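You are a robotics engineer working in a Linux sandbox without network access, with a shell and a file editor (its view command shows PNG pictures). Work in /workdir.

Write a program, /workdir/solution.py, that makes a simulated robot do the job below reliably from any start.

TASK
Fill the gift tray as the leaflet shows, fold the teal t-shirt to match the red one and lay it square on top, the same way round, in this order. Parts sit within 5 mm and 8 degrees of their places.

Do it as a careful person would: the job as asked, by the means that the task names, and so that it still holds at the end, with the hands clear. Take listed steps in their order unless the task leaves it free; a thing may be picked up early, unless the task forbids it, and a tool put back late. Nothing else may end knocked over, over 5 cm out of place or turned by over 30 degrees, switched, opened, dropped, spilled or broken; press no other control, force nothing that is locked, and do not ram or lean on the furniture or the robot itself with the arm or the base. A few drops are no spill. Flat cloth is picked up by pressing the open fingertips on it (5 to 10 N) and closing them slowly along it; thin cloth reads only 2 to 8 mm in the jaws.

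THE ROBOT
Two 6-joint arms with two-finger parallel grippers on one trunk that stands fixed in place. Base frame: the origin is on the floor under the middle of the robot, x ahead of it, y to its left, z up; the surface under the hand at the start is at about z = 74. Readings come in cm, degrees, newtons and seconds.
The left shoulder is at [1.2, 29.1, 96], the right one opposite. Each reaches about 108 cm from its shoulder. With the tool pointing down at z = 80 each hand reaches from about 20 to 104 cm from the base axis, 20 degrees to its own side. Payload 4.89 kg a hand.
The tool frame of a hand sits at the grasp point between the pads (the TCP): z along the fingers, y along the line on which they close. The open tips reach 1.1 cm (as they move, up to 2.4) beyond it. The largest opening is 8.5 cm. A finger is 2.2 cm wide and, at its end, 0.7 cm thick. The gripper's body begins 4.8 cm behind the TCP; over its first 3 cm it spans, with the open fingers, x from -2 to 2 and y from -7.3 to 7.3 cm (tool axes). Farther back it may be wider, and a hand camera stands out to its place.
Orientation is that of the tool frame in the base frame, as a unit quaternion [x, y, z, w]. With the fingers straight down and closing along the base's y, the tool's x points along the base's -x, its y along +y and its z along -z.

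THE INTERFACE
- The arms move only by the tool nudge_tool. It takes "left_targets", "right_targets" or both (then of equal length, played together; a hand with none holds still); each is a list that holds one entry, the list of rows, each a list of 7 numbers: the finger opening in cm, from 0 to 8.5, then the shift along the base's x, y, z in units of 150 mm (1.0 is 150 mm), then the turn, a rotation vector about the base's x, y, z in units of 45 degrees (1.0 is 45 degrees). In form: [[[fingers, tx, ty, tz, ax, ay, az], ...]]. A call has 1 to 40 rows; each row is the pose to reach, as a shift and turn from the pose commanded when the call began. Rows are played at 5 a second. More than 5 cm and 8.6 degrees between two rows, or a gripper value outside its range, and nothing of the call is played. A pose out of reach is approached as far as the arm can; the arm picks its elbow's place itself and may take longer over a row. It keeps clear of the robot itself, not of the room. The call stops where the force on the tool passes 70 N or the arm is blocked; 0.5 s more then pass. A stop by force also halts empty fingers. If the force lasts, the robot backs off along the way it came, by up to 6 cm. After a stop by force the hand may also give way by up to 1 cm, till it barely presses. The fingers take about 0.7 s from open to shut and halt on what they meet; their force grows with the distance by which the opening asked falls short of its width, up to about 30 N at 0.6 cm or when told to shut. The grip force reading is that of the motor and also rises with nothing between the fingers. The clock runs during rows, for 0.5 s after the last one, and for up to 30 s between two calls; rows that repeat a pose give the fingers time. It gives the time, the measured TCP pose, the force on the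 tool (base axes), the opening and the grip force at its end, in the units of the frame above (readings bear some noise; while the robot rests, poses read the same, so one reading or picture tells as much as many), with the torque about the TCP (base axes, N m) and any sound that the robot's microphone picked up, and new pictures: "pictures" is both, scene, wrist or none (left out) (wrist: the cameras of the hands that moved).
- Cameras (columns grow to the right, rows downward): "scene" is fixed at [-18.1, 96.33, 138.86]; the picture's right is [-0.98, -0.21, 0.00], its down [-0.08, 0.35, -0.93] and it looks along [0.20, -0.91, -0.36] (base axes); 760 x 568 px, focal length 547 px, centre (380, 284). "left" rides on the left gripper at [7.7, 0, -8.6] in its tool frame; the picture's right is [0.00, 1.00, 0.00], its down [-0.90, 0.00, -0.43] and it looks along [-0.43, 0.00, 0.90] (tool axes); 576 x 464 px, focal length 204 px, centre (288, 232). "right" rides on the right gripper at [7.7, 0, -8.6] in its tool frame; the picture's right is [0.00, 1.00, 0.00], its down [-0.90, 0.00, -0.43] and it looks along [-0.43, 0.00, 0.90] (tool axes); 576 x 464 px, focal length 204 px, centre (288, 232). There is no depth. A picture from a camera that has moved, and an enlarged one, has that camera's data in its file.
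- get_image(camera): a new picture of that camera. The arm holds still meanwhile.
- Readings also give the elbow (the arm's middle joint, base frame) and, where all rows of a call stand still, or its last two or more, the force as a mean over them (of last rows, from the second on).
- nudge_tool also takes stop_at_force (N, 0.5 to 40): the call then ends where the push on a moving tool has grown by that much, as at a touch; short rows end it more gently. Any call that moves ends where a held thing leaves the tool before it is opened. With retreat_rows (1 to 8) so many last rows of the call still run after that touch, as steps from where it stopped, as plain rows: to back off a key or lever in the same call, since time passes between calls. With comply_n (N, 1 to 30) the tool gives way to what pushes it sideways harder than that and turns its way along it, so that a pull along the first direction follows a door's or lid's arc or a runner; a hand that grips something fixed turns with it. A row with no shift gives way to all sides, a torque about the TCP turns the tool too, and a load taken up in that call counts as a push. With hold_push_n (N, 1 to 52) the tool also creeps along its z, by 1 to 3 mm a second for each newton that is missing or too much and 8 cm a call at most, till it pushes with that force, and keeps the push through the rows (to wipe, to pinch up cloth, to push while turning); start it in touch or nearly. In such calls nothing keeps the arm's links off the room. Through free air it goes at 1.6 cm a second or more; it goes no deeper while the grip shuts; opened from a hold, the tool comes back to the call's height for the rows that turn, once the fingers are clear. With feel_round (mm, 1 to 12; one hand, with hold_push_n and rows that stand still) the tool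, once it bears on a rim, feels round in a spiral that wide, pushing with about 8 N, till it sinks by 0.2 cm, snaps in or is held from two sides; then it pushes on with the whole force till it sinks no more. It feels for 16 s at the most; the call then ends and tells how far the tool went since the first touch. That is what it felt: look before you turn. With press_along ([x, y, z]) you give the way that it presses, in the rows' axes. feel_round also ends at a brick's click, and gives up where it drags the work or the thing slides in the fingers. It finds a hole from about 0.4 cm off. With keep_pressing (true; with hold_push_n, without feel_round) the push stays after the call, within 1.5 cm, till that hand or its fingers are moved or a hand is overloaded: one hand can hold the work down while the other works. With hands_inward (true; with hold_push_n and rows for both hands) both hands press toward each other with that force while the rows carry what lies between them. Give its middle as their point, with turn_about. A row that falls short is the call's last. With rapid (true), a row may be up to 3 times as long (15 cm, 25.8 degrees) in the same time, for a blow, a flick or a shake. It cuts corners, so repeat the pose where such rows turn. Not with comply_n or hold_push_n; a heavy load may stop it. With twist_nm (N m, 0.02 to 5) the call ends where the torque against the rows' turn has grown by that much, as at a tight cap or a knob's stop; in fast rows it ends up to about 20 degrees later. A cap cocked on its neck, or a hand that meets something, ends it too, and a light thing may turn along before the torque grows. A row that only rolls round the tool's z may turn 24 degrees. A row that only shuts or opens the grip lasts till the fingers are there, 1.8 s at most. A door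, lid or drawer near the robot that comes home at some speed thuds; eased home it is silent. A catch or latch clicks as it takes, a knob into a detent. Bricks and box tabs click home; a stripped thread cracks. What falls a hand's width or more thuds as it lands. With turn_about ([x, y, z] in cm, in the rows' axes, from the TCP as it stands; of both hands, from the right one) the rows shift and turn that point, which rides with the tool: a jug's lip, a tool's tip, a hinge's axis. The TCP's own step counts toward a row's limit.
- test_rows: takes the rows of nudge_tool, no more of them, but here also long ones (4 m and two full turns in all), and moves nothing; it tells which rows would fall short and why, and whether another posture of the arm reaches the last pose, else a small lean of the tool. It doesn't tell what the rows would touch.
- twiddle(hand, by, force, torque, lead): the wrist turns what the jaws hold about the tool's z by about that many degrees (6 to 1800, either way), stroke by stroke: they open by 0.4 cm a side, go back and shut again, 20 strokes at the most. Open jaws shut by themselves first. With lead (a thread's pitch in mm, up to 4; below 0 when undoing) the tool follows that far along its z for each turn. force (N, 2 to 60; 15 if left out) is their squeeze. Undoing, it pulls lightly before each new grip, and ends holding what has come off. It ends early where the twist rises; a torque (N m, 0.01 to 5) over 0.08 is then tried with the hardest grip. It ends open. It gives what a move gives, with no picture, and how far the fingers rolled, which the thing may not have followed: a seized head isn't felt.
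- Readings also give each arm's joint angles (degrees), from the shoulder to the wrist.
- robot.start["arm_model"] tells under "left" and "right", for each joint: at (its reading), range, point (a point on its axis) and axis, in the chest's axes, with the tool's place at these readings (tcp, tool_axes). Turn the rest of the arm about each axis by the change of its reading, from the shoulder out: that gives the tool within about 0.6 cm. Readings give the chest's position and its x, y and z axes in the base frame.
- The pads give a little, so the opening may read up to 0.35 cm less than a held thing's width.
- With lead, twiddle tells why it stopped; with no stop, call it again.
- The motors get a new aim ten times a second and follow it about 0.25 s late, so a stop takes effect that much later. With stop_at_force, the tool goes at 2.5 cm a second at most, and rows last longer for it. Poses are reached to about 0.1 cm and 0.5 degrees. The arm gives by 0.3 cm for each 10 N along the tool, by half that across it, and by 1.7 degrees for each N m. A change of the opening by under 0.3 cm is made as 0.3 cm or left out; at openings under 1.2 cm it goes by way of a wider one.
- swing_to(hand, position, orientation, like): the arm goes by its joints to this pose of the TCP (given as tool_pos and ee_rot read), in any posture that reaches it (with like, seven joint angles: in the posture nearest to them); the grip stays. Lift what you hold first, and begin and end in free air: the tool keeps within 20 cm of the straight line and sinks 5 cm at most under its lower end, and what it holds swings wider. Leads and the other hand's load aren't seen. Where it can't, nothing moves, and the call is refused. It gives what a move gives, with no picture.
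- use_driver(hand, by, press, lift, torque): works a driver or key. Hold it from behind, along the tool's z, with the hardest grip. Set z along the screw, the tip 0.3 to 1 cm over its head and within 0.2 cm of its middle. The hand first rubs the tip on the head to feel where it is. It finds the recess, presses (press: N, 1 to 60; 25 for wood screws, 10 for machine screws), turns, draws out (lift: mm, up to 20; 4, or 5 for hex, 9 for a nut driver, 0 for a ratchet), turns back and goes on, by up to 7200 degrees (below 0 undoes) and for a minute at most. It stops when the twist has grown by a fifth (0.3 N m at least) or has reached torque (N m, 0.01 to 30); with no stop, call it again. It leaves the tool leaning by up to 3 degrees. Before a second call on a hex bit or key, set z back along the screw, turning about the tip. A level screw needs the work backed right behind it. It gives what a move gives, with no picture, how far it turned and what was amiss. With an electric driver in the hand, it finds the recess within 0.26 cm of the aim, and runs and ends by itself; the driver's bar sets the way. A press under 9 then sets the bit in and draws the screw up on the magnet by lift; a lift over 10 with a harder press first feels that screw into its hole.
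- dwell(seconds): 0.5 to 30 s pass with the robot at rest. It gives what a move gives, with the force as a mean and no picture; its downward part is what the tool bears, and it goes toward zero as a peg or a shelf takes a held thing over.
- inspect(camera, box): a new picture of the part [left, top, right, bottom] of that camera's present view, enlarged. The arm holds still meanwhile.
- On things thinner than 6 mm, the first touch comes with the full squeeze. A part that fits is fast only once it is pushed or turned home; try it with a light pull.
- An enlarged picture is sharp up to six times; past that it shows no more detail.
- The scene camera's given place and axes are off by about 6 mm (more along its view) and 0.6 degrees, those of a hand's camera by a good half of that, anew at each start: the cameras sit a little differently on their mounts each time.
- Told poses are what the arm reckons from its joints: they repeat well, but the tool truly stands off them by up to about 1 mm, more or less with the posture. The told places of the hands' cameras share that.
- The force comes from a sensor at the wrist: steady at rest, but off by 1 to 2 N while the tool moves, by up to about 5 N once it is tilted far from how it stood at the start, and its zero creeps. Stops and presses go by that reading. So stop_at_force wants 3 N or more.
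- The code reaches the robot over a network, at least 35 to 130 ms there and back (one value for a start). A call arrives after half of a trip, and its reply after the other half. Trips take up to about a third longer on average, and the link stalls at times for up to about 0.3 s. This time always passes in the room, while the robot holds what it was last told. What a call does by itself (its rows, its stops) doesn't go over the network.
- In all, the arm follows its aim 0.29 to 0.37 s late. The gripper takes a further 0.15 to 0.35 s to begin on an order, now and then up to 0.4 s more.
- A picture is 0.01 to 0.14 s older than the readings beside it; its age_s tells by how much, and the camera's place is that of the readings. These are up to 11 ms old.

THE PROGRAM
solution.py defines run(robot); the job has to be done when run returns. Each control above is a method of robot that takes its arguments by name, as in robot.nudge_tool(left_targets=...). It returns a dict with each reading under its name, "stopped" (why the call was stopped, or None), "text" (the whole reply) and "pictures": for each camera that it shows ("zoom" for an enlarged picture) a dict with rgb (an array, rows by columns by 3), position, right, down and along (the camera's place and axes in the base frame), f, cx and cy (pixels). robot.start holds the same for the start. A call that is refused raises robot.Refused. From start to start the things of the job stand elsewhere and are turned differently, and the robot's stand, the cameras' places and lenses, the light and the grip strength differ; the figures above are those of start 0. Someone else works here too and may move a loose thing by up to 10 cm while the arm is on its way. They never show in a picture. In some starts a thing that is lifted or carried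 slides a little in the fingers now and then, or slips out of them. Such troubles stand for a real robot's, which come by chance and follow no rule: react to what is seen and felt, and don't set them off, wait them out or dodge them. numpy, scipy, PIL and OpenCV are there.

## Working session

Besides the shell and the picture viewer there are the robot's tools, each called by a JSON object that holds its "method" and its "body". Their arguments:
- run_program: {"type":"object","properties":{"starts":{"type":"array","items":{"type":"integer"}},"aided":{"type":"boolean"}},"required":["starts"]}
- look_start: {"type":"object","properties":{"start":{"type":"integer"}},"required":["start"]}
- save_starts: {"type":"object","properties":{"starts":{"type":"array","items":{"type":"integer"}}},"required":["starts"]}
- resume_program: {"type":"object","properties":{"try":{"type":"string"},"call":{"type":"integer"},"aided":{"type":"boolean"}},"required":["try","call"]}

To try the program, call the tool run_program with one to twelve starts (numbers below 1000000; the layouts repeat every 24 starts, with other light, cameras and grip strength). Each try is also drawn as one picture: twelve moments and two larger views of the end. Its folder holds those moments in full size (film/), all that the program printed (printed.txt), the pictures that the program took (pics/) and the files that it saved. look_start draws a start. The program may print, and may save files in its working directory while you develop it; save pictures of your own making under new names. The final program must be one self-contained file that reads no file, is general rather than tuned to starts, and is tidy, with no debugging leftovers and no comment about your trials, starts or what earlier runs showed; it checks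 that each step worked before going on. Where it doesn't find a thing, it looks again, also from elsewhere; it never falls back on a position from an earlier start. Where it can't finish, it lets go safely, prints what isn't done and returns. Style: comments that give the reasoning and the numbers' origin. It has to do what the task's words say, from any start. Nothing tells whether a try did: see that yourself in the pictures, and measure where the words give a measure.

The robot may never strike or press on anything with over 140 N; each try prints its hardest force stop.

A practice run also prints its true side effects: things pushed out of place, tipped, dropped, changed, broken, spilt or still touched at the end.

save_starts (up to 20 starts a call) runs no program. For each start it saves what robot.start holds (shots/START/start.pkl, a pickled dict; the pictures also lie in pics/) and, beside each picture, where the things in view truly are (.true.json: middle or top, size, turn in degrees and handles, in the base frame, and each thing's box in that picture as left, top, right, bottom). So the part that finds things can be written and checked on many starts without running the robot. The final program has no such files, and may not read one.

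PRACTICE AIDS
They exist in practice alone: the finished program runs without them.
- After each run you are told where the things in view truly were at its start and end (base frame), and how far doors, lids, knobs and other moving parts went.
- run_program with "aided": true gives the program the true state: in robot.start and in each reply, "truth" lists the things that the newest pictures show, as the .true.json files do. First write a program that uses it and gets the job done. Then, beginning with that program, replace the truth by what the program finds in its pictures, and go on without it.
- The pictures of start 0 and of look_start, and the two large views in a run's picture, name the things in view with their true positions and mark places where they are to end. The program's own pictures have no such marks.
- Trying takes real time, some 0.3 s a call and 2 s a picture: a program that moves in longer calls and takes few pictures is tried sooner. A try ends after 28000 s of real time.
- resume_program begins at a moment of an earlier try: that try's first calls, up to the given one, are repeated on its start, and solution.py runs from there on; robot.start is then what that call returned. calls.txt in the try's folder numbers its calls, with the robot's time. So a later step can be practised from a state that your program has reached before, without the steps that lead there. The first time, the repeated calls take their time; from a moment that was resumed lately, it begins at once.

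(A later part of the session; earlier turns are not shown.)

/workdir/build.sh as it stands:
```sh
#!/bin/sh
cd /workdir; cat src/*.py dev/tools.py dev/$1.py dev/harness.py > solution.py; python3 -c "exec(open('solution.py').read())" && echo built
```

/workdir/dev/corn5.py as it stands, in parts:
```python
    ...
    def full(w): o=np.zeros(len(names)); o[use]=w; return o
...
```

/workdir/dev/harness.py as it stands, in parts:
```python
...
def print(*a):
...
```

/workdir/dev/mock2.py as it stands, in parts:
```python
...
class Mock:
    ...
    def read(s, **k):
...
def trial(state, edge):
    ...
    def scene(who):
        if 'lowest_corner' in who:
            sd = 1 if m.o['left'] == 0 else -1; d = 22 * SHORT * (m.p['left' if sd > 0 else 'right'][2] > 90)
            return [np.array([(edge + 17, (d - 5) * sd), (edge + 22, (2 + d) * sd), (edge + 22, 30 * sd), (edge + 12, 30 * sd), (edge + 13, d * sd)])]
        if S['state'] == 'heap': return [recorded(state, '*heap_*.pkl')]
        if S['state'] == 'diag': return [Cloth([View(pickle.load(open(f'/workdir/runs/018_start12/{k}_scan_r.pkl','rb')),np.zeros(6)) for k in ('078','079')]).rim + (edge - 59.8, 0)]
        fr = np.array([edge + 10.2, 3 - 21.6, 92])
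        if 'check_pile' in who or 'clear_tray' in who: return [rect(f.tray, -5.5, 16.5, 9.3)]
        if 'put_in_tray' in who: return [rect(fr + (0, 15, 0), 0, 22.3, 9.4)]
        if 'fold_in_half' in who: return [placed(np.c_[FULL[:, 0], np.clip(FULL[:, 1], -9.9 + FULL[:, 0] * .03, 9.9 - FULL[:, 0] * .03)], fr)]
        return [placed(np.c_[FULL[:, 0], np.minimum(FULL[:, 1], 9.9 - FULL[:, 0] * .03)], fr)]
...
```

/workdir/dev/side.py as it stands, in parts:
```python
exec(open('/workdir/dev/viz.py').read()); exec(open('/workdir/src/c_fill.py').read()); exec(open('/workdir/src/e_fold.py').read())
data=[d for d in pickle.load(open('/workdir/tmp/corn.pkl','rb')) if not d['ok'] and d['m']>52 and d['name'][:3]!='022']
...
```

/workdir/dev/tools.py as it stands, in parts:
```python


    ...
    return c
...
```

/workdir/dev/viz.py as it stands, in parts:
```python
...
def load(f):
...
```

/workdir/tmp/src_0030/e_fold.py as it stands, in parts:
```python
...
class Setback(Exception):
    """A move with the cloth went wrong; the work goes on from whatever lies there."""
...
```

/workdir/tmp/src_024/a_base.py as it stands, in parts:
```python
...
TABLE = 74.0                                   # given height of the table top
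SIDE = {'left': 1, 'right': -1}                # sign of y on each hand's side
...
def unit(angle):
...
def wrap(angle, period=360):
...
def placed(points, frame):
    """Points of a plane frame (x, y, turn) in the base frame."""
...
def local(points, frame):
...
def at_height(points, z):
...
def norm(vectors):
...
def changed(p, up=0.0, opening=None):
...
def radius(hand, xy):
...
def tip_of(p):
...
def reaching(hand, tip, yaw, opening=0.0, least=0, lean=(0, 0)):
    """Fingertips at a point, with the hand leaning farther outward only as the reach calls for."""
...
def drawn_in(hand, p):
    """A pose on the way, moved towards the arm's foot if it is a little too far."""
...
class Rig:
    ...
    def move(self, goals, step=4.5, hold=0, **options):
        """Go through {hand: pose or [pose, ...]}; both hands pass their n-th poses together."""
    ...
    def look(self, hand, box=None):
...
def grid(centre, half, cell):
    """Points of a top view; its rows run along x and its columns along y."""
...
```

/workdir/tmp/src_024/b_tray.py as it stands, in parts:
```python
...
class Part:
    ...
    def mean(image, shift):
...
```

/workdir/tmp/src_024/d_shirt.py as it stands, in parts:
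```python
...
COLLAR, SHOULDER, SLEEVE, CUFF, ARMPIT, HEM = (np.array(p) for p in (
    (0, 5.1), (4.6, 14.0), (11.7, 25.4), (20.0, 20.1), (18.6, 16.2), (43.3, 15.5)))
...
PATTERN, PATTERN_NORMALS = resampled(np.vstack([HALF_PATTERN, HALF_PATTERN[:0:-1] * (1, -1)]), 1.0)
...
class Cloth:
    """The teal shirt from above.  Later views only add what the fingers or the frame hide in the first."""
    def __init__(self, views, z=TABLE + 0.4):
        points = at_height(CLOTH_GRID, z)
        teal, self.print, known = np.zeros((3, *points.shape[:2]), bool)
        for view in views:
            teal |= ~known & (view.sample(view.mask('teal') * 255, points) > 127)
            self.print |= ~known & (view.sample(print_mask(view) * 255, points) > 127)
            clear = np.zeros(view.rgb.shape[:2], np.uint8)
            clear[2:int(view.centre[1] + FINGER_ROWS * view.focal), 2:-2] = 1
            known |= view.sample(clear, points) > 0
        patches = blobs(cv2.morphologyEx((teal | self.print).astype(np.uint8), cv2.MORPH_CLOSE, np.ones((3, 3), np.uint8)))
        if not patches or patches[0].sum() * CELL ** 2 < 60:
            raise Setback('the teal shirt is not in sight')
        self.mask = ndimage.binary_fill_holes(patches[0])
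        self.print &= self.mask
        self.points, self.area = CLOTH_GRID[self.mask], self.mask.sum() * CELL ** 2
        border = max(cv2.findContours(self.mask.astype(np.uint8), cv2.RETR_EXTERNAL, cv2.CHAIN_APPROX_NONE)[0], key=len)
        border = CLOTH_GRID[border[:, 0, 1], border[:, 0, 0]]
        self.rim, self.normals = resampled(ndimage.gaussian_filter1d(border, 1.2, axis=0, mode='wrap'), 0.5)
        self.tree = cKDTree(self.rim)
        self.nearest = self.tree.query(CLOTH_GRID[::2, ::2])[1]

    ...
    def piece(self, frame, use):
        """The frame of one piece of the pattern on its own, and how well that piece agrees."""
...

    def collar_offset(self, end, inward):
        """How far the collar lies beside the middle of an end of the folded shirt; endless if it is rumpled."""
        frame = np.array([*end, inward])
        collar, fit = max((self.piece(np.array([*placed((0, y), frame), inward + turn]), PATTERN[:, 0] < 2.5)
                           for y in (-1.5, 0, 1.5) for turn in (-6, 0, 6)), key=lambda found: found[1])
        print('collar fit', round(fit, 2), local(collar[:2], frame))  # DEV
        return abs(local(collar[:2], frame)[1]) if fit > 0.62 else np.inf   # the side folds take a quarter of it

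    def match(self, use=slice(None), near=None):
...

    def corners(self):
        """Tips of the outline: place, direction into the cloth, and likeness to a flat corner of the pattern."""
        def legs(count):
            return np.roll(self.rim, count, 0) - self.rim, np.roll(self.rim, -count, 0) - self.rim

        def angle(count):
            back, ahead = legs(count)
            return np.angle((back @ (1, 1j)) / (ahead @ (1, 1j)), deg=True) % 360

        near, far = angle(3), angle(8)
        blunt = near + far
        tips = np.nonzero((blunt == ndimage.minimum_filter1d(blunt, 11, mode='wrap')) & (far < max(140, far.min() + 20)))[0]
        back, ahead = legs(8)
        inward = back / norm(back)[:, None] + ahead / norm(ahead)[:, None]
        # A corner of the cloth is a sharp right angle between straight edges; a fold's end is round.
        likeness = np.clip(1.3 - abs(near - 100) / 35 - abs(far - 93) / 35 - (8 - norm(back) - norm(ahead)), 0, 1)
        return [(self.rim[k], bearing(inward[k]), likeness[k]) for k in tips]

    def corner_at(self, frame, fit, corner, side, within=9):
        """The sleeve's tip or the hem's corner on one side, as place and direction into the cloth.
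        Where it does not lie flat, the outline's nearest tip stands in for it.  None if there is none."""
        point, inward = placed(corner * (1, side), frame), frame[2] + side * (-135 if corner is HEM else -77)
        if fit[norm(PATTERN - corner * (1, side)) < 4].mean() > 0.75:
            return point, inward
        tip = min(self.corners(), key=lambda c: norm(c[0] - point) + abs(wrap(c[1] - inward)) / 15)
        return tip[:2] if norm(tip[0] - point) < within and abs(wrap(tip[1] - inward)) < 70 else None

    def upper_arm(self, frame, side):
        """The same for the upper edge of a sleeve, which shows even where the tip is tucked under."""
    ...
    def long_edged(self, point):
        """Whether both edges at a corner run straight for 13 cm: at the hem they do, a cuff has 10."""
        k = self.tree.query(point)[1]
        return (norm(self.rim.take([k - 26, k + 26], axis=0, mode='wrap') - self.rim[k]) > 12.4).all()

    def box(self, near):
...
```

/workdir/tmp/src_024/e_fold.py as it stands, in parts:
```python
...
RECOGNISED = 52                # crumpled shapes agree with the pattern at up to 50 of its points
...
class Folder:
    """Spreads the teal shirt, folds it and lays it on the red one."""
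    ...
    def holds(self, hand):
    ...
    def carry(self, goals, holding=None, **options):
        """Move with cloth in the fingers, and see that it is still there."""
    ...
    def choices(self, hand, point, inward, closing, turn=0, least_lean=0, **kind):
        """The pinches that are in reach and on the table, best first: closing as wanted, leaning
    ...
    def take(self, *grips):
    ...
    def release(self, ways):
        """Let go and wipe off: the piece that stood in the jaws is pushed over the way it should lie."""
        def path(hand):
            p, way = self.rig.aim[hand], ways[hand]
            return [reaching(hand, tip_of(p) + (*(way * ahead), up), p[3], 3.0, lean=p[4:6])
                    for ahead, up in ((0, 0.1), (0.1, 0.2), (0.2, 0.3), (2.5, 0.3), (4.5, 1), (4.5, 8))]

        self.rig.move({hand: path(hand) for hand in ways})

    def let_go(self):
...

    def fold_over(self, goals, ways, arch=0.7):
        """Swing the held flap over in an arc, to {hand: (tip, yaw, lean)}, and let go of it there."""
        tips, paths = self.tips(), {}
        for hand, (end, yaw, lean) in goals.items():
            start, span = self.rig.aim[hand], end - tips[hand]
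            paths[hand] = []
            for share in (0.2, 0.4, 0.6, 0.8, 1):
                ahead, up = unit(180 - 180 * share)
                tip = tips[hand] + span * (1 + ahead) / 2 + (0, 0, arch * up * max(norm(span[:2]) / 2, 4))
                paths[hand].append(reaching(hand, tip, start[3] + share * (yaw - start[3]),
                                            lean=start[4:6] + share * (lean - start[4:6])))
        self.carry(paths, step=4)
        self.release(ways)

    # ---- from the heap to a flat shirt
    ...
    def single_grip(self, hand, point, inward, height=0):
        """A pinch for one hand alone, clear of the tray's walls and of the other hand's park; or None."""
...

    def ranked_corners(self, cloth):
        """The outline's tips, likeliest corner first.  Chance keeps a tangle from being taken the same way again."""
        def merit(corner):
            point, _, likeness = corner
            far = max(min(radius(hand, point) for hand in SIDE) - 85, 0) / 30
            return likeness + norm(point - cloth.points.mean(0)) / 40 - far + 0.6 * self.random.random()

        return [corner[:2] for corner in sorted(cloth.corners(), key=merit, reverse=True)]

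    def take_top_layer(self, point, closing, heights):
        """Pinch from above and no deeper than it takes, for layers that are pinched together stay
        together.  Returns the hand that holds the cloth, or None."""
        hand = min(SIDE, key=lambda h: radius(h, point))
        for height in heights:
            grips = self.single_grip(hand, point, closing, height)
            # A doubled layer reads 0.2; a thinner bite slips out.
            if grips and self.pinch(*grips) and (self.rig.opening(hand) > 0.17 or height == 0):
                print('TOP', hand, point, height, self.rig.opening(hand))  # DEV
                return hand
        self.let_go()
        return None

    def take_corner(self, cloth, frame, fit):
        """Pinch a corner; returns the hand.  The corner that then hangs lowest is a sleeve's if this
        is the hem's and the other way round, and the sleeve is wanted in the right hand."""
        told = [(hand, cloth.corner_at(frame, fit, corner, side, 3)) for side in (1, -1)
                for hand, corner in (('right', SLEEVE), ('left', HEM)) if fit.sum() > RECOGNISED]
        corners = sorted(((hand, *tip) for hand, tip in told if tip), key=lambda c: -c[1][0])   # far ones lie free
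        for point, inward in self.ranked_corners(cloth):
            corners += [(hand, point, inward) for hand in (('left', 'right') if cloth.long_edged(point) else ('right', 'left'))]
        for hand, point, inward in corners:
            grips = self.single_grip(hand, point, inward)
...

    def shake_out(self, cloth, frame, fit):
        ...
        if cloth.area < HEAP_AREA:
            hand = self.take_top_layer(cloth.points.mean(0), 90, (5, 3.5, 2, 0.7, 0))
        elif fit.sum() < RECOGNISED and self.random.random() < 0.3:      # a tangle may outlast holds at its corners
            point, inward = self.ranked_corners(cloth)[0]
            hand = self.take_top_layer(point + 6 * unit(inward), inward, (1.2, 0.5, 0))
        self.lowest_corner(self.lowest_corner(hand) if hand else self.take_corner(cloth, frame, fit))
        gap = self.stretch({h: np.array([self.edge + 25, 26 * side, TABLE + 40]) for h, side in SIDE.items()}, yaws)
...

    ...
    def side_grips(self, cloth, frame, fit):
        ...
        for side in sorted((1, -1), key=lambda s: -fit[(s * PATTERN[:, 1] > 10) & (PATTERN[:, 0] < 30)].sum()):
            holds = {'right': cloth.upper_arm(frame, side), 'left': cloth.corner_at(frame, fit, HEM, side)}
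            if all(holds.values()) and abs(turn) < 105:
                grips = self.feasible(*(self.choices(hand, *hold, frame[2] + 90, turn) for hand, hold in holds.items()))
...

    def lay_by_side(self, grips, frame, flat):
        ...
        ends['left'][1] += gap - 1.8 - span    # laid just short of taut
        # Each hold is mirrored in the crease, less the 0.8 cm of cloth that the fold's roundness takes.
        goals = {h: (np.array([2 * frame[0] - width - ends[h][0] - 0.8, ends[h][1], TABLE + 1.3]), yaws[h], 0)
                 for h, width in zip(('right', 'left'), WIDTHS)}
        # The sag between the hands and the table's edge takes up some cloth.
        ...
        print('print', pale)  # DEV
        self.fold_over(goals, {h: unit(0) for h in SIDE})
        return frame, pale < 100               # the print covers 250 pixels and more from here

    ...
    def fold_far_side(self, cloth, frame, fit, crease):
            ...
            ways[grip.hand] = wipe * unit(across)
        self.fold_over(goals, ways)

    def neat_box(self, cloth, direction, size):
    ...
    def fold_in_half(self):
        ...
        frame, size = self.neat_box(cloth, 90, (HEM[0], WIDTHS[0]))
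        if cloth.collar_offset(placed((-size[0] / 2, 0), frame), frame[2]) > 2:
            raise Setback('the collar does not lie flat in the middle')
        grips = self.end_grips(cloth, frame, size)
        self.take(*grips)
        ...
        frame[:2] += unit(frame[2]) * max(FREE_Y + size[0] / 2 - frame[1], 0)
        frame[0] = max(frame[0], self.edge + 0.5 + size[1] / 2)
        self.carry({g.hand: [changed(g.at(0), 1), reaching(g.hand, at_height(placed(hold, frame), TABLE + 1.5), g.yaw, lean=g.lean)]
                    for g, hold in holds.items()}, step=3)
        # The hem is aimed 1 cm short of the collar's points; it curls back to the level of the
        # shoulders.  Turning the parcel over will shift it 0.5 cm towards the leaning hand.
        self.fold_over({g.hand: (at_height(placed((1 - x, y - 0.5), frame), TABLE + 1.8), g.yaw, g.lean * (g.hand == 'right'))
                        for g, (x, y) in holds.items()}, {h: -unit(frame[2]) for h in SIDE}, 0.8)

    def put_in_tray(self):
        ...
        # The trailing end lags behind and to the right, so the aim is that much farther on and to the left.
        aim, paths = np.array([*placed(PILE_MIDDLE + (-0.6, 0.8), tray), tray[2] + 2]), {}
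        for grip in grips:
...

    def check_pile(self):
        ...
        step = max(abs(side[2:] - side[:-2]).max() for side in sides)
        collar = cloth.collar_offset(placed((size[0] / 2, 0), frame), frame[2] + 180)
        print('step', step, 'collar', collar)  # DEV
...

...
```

```bash
cd /workdir; python3 - <<'EOF'
import re
def sub(path, old, new):
    s=open(path).read(); assert s.count(old)==1,(path,old[:60],s.count(old)); open(path,'w').write(s.replace(old,new))
D,E='src/d_shirt.py','src/e_fold.py'
sub(D,'''    def collar_offset(self, end, inward):
        """How far the collar lies beside the middle of an end of the folded shirt; endless if it is rumpled."""
        frame = np.array([*end, inward])
        collar, fit = max((self.piece(np.array([*placed((0, y), frame), inward + turn]), PATTERN[:, 0] < 2.5)
                           for y in (-1.5, 0, 1.5) for turn in (-6, 0, 6)), key=lambda found: found[1])
        print('collar fit', round(fit, 2), local(collar[:2], frame))  # DEV
        return abs(local(collar[:2], frame)[1]) if fit > 0.62 else np.inf   # the side folds take a quarter of it
''','''    def collar(self, place, inward, within=(0, 1.5)):
        """Where the collar of the folded shirt lies, in the frame of the place at which it is
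        expected; endlessly far off if it is rumpled."""
        frame = np.array([*place, inward])
        collar, fit = max((self.piece(np.array([*start, inward + turn]), PATTERN[:, 0] < 2.5)
                           for start in placed(grid((0, 0), within, 1.5).reshape(-1, 2), frame) for turn in (-6, 0, 6)),
                          key=lambda found: found[1])
        print('collar fit', round(fit, 2), local(collar[:2], frame), round(collar[2] - inward, 1))  # DEV
        return local(collar[:2], frame) if fit > 0.62 else np.full(2, np.inf)   # the side folds take a quarter of it
''')
sub(D,'''    def corners(self):
        """Tips of the outline: place, direction into the cloth, and likeness to a flat corner of the pattern."""
        def legs(count):
            return np.roll(self.rim, count, 0) - self.rim, np.roll(self.rim, -count, 0) - self.rim

        def angle(count):
            back, ahead = legs(count)
            return np.angle((back @ (1, 1j)) / (ahead @ (1, 1j)), deg=True) % 360

        near, far = angle(3), angle(8)
''','''    def legs(self, length):
        """For each point of the outline, the chords to the points this far before and after it."""
        return [np.roll(self.rim, int(way * 2 * length), 0) - self.rim for way in (1, -1)]

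    def angles(self, length):
        back, ahead = self.legs(length)
        return np.angle((back @ (1, 1j)) / (ahead @ (1, 1j)), deg=True) % 360

    def corners(self):
        """Tips of the outline: place, direction into the cloth, and likeness to a flat corner of the pattern."""
        near, far = self.angles(1.5), self.angles(4)
''')
sub(D,"back, ahead = legs(8)","back, ahead = self.legs(4)")
sub(D,'''        k = self.tree.query(point)[1]
        return (norm(self.rim.take([k - 26, k + 26], axis=0, mode='wrap') - self.rim[k]) > 12.4).all()
''','''        return (norm(self.legs(13))[:, self.tree.query(point)[1]] > 12.4).all()

    def sleeve_merit(self, point):
        """How likely a tip is a sleeve's: that has a short edge and an angle of 82 degrees.  Tips
        near the robot count less, for there the cloth was last held and lies rolled up."""
        free = min(point[0] - self.rim[:, 0].min(), 20) / 5
        blunt = min(abs(self.angles(5)[self.tree.query(point)[1]] - 82), 40) / 18
        return free - blunt - 1.7 * self.long_edged(point)
''')
sub(D,'''        self.mask = ndimage.binary_fill_holes(patches[0])
''','''        self.mask, self.eye = ndimage.binary_fill_holes(patches[0]), views[0].place
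''')
sub(D,'''        return tip[:2] if norm(tip[0] - point) < within and abs(wrap(tip[1] - inward)) < 70 else None
''','''        return tip[:2] if norm(tip[0] - point) < within and abs(wrap(tip[1] - inward)) < max(70, 8 * within) else None
''')

sub(E,'''        self.rig.move({hand: path(hand) for hand in ways})
''','''        if not self.rig.move({hand: path(hand) for hand in ways}):         # at the end of an arm's reach
            self.rig.move({hand: drawn_in(hand, changed(self.rig.aim[hand], 8, 3.0)) for hand in ways})
''')
sub(E,'''    def fold_over(self, goals, ways, arch=0.7):
        """Swing the held flap over in an arc, to {hand: (tip, yaw, lean)}, and let go of it there."""
        tips, paths = self.tips(), {}
        for hand, (end, yaw, lean) in goals.items():
            start, span = self.rig.aim[hand], end - tips[hand]
            paths[hand] = []
            for share in (0.2, 0.4, 0.6, 0.8, 1):
                ahead, up = unit(180 - 180 * share)
                tip = tips[hand] + span * (1 + ahead) / 2 + (0, 0, arch * up * max(norm(span[:2]) / 2, 4))
                paths[hand].append(reaching(hand, tip, start[3] + share * (yaw - start[3]),
                                            lean=start[4:6] + share * (lean - start[4:6])))
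        self.carry(paths, step=4)
        self.release(ways)
''','''    def swing(self, starts, goals, shares=(0.2, 0.4, 0.6, 0.8, 1), arch=0.7):
        """Carry a flap along an arc from the poses starts to {hand: (tip, yaw, lean)}, or some shares of it."""
        paths = {hand: [] for hand in goals}
        for hand, (end, yaw, lean) in goals.items():
            start = starts[hand]
            span = end - tip_of(start)
            for share in shares:
                ahead, up = unit(180 - 180 * share)
                tip = tip_of(start) + span * (1 + ahead) / 2 + (0, 0, arch * up * max(norm(span[:2]) / 2, 4))
                paths[hand].append(reaching(hand, tip, start[3] + share * (yaw - start[3]),
                                            lean=start[4:6] + share * (lean - start[4:6])))
        self.carry(paths, step=4)
''')
sub(E,'''        self.fold_over(goals, {h: unit(0) for h in SIDE})
''','''        self.swing(self.rig.aim, goals)
        self.release({h: unit(0) for h in SIDE})
''')
sub(E,'''        self.fold_over(goals, ways)
''','''        self.swing(self.rig.aim, goals)
        self.release(ways)
''')
sub(E,'''    def ranked_corners(self, cloth):
        """The outline's tips, likeliest corner first.  Chance keeps a tangle from being taken the same way again."""
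        def merit(corner):
            point, _, likeness = corner
            far = max(min(radius(hand, point) for hand in SIDE) - 85, 0) / 30
            return likeness + norm(point - cloth.points.mean(0)) / 40 - far + 0.6 * self.random.random()

        return [corner[:2] for corner in sorted(cloth.corners(), key=merit, reverse=True)]

''','')
sub(E,'''        hand = min(SIDE, key=lambda h: radius(h, point))
        for height in heights:
''','''        hand = 'right' if self.single_grip('right', point, closing) else 'left'
        for height in heights:
''')
sub(E,'''        corners = sorted(((hand, *tip) for hand, tip in told if tip), key=lambda c: -c[1][0])   # far ones lie free
        for point, inward in self.ranked_corners(cloth):
''','''        # Hung from a sleeve the shirt opens more often than from the hem, and far corners lie free.
        corners = sorted(((hand, *tip) for hand, tip in told if tip), key=lambda c: (c[0] == 'left', -c[1][0]))
        # Chance keeps a tangle from being taken the same way again and again.
        for point, inward, _ in sorted(cloth.corners(), key=lambda c: self.random.random() - cloth.sleeve_merit(c[0])):
''')
sub(E,'''            hand = self.take_top_layer(cloth.points.mean(0), 90, (5, 3.5, 2, 0.7, 0))
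        elif fit.sum() < RECOGNISED and self.random.random() < 0.3:      # a tangle may outlast holds at its corners
            point, inward = self.ranked_corners(cloth)[0]
            hand = self.take_top_layer(point + 6 * unit(inward), inward, (1.2, 0.5, 0))
''','''            # A heap is a tenth as high as the camera, which shifts its outline outward by that share.
            hand = self.take_top_layer(0.9 * cloth.points.mean(0) + 0.1 * cloth.eye[:2], 90, (5, 3.5, 2, 0.7, 0))
''')
sub(E,'''            holds = {'right': cloth.upper_arm(frame, side), 'left': cloth.corner_at(frame, fit, HEM, side)}
''','''            holds = {'right': cloth.upper_arm(frame, side) or cloth.corner_at(frame, fit, SLEEVE, side),
                     'left': cloth.corner_at(frame, fit, HEM, side, 13)}      # a corner that was held lies rolled up
''')
sub(E,'''        # Each hold is mirrored in the crease, less the 0.8 cm of cloth that the fold's roundness takes.
        goals = {h: (np.array([2 * frame[0] - width - ends[h][0] - 0.8, ends[h][1], TABLE + 1.3]), yaws[h], 0)
''','''        # Each hold is mirrored in the crease, and taken 0.5 cm farther because the round fold stands out.
        goals = {h: (np.array([2 * frame[0] - width - ends[h][0] + 0.5, ends[h][1], TABLE + 1.3]), yaws[h], 0)
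''')
sub(E,'''        if cloth.collar_offset(placed((-size[0] / 2, 0), frame), frame[2]) > 2:
            raise Setback('the collar does not lie flat in the middle')
''','''        end = np.array([-size[0] / 2, 0])
        collar = cloth.collar(placed(end, frame), frame[2])
        if abs(collar[1]) > 2:
            raise Setback('the collar does not lie flat in the middle')
''')
sub(E,"frame[0] = max(frame[0], self.edge + 0.5 + size[1] / 2)","frame[0] = max(frame[0], self.edge + 1 + size[1] / 2)")
sub(E,'''        # The hem is aimed 1 cm short of the collar's points; it curls back to the level of the
        # shoulders.  Turning the parcel over will shift it 0.5 cm towards the leaning hand.
        self.fold_over({g.hand: (at_height(placed((1 - x, y - 0.5), frame), TABLE + 1.8), g.yaw, g.lean * (g.hand == 'right'))
                        for g, (x, y) in holds.items()}, {h: -unit(frame[2]) for h in SIDE}, 0.8)
''','''        starts = dict(self.rig.aim)

        def swing(shares):
            # The hem is aimed 1.4 cm short of the collar's points, at about the level of the shoulders.
            self.swing(starts, {g.hand: (at_height(placed((1.4 - x, y), frame), TABLE + 1.8), g.yaw, g.lean * (g.hand == 'right'))
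                                for g, (x, y) in holds.items()}, shares, 0.8)

        # The trailing end drifts while it is drawn along, so look from the top of the arc where it is now.
        swing((0.2, 0.4, 0.6))
        drift = Cloth([self.rig.look('right')], TABLE + 0.6).collar(placed(end + collar, frame), frame[2], (1.5, 3))
        print('half frame', frame, 'collar', collar, 'drift', drift)  # DEV
        if norm(drift) < 5:
            frame = np.array([*placed(drift * (1, 0.5), frame), frame[2] - np.degrees(drift[1] / size[0])])
        swing((0.8, 1))
        self.release({h: -unit(frame[2]) for h in SIDE})
''')
sub(E,"PILE_MIDDLE + (-0.6, 0.8), tray), tray[2] + 2])","PILE_MIDDLE + (-0.6, 0.6), tray), tray[2] + 1])")
sub(E,"collar = cloth.collar_offset(placed((size[0] / 2, 0), frame), frame[2] + 180)","collar = abs(cloth.collar(placed((size[0] / 2, 0), frame), frame[2] + 180)[1])")
EOF
grep -n "collar_offset\|fold_over\|ranked_corners" src/*.py dev/*.py | cut -c1-120; python3 dev/mock2.py 0 | tail -20
```

```text
box [ 70.5 -20.   92.1] [19.7 16.7] 0.996
the fold is not neat
TOP right [ 70.5 -18. ] 2.4 0.3
TOP right [ 70.5 -18. ] 2.4 0.3
TOP right [ 70.5 -18. ] 2.4 0.3
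SIDE 98 [('right', array([86.7, -8.5]), 92, array([-0.,  0.])), ('left', array([81.4, 23.8]), -88, array([ 0., -0.]))]
gap 35.2 span 32.7 {'right': array([ 9.4, 16.1]), 'left': array([41.9, 12.4])} False
print 0
near_fold fit 1.00 1.00 len 43.1 half [10.2  8.5] res 0.0 print 0.125
far [('right', array([91.5, -5.3]), 79, array([ 3. , 14.7])), ('left', array([81.4, 23.7]), -86, array([ 0., -0.]))]
box [69.1  3.1 92.1] [42.9 19.5] 0.917
collar fit 0.71 [-0.1 -0. ] 0.9
collar fit 0.0 [-1.5 -3. ] -6.0
half frame [70.4 17.9 92.1] collar [-0.1 -0. ] drift [inf inf]
box [69.5  7.3 92.2] [22.2 18.7] 0.998
box [69.5  7.3 92.2] [22.2 18.7] 0.998
box [ 70.5 -20.   92.1] [19.7 16.7] 0.996
the fold is not neat
ENDED the fold is not neat
== state 0 59.7 t 346
```

```bash
cd /workdir; python3 - <<'EOF'
s=open('dev/mock2.py').read()
s=s.replace("        if 'fold_in_half' in who: return","        if 'fold_in_half' in who and m.o['right'] == 0: fr = fr + (-1.5, 14.2, 0)\n        if 'fold_in_half' in who: return")
open('dev/mock2.py','w').write(s)
EOF
python3 dev/mock2.py 0 -v | grep -A12 "^far" | head -30
cat > dev/side2.py <<'EOF'
exec(open('/workdir/dev/viz.py').read()); exec(open('/workdir/src/c_fill.py').read()); exec(open('/workdir/src/e_fold.py').read())
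data=[d for d in pickle.load(open('/workdir/tmp/corn.pkl','rb')) if not d['ok']]
hit=[]
for d in data:
    c=Cloth([load(f) for f in d['files']]); frame,fit=d['fr'],d['fit']; fo=Folder.__new__(Folder); fo.edge=d['edge']; turn=wrap(90-frame[2]); o=''
    best=max(c.corners(),key=lambda k:c.sleeve_merit(k[0]))[0]; hit.append((d['m']>52,min(norm(d['P'][2:4,:2]-best))<3.5))
    if d['m']>52 and d['name'][:3]!='022':
        for side in (1,-1):
            h={'right':c.upper_arm(frame,side) or c.corner_at(frame,fit,SLEEVE,side),'left':c.corner_at(frame,fit,HEM,side,13)}
            o+=' '+''.join('-' if not v else 'y' if fo.choices(k,*v,frame[2]+90,turn) else 'r' for k,v in h.items())
            if all(h.values()): o+='(%.1f %.1f)'%(min(norm(d['P'][:2,:2]-h['left'][0])),min(norm(d['P'][2:4,:2]-h['right'][0])))
        print(d['name'],'t%.0f'%turn,o)
hit=np.array(hit); print(hit[~hit[:,0],1].mean(),hit[hit[:,0],1].mean())
EOF
python3 dev/side2.py
```

```text
far tip [105.5 -18.7]
   t50 ['lay_plainly', 'carry', 'move'] rows 4 spare 25.5 near 53 cam 11 [69.  34.6 78. ] [ 69.  -18.6  78. ]
   t52 ['lay_plainly', 'release', 'move'] rows 7 spare 25.5 near 53 cam 13 [69.  39.1 85.9] [ 69.  -23.1  85.9]
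   t54 ['lay_out', 'scan', 'move'] rows 8 spare 1.2 near 42 cam 23 [ 66.  36. 106.] [ 81.4  -3.  108.2]
   t55 ['lay_out', 'scan', 'move'] rows 2 spare 3.0 near 46 cam 41 [ 66.  36. 106.] [ 85.2 -10.1 111.1]
SIDE 68 [('right', array([92.8, -0.1]), -25, array([ 22.7, -10.5])), ('left', array([67.6, 17.7]), -40, array([0., 0.]))]
lay_by_side
   t58 ['take', 'pinch', 'move'] rows 10 spare 1.6 near 30 cam 7 [67.4 17.5 76. ] [92.3  1.1 76.3]
   t59 ['take', 'pinch', 'move'] rows 5 spare 2.1 near 30 cam 7 [67.6 17.7 76.3] [91.8  0.3 76.6]
   t63 ['stretch', 'carry', 'move'] rows 14 spare 3.4 near 27 cam 10 [ 82.8  21.3 120.4] [ 82.9 -10.  123.3]
   t64 ['stretch', 'carry', 'move'] rows 3 spare 13.2 near 33 cam 51 [ 82.8  24.2 120.1] [ 82.9 -12.9 123.6]
gap 35.3 span 31.3 {'right': array([ 8.8, 16.2]), 'left': array([39.9, 12.7])} False
   t65 ['fling', 'carry', 'move'] rows 3 spare 15.8 near 35 cam 51 [ 73.8  23.9 120.3] [ 73.9 -10.5 123.3]
--
far [('right', array([96.4, -5. ]), 64, array([11.1, 22.4])), ('left', array([86.3, 23.7]), -86, array([ 0., -0.]))]
   t80 ['take', 'pinch', 'move'] rows 14 spare 0.9 near 32 cam 7 [87.9 23.8 76. ] [98.  -6.8 76.3]
   t82 ['take', 'pinch', 'move'] rows 5 spare 1.7 near 31 cam 7 [86.3 23.7 76.3] [96.  -6.  76.6]
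   t85 ['swing', 'carry', 'move'] rows 10 spare 3.1 near 30 cam 10 [80.4 23.3 78. ] [74.  -6.5 79.2]
   t87 ['fold_far_side', 'release', 'move'] rows 7 spare 15.4 near 30 cam 13 [75.9 23.1 85.9] [72.9 -6.5 87.2]
   t90 ['fold_in_half', 'scan', 'move'] rows 12 spare 1.2 near 30 cam 22 [ 66.  36. 106.] [ 81.4  -3.  108.2]
   t91 ['fold_in_half', 'scan', 'move'] rows 2 spare 3.0 near 46 cam 41 [ 66.  36. 106.] [ 85.2 -10.1 111.1]
box [73.9  3.1 92.2] [42.9 19.4] 0.921
collar fit 0.74 [-0.1 -0.4] -4.2
   t94 ['take', 'pinch', 'move'] rows 15 spare 7.2 near 13 cam 6 [79.1 23.6 76. ] [66.1 23.1 76.3]
   t96 ['take', 'pinch', 'move'] rows 5 spare 12.0 near 13 cam 6 [79.2 21.3 76.3] [66.1 20.8 76.6]
   t98 ['fold_in_half', 'carry', 'move'] rows 6 spare 1.0 near 13 cam 7 [80.5 36.2 78. ] [67.3 35.6 77.6]
   t100 ['swing', 'carry', 'move'] rows 9 spare 1.9 near 13 cam 10 [81.3 13.5 91.3] [68.2 13.  91. ]
--
far [('right', array([96.4, -5. ]), 64, array([11.1, 22.4])), ('left', array([86.3, 23.7]), -86, array([ 0., -0.]))]
   t280 ['take', 'pinch', 'move'] rows 14 spare 0.9 near 32 cam 7 [87.9 23.8 76. ] [98.  -6.8 76.3]
023_start36:069 t-141  yy(0.2 6.0) --
023_start37:069 t-148  yy(1.5 6.0) --
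023_start40:069 t-141  yy(1.9 6.5) --
023_start42:078 t-134  yy(0.9 6.7) y-
023_start43:097 t-58  y- yy(0.2 6.7)
023_start45:091 t-52  y- yy(1.3 6.3)
023_start45:107 t-150  yy(1.4 6.9) --
023_start46:068 t-44  -- yy(2.7 6.6)
024_start49:090 t-145  yy(0.2 6.7) --
024_start50:071 t96  yy(0.3 1.8) -y
024_start50:082 t86  yy(0.3 2.3) yy(0.3 1.2)
024_start50:087 t-59  y- yy(1.1 5.9)
024_start50:098 t-4  -y yy(6.2 6.5)
024_start51:130 t-133  yy(1.0 6.7) y-
024_start52:104 t91  yy(1.7 1.1) yy(1.1 0.7)
024_start53:123 t-132  yy(2.9 6.2) y-
024_start55:131 t-167  y- --
024_start57:074 t-53  y- yy(5.9 6.4)
024_start59:074 t-128  yy(1.0 6.6) y-
024_start59:123 t-129  yy(0.2 6.7) --
024_start59:128 t92  yy(0.3 2.2) yy(1.0 1.4)
0.7323943661971831 0.8235294117647058
```

```bash
cd /workdir; python3 dev/mock2.py 0 | grep -B2 -A1 "half frame" | head -12; python3 dev/mock2.py 0 | grep -c "SHORT\|TWIST"
```

```text
collar fit 0.74 [-0.1 -0.4] -4.2
collar fit 0.73 [-0.3  3.2] -1.8
half frame [75.2 17.9 92.2] collar [-0.1 -0.4] drift [-0.3  3.2]
box [74.3  7.4 92.7] [22.4 18.8] 0.988
--
collar fit 0.74 [-0.1 -0.4] -4.2
collar fit 0.73 [-0.3  3.2] -1.8
half frame [75.2 17.9 92.2] collar [-0.1 -0.4] drift [-0.3  3.2]
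box [74.3  7.4 92.7] [22.4 18.8] 0.988
--
collar fit 0.71 [-0.1 -0. ] 0.9
collar fit 0.73 [-0.4  3.6] 3.4
0
```

```bash
cd /workdir; ./build.sh p9; cp -r src tmp/src_025
```

```text
built
```

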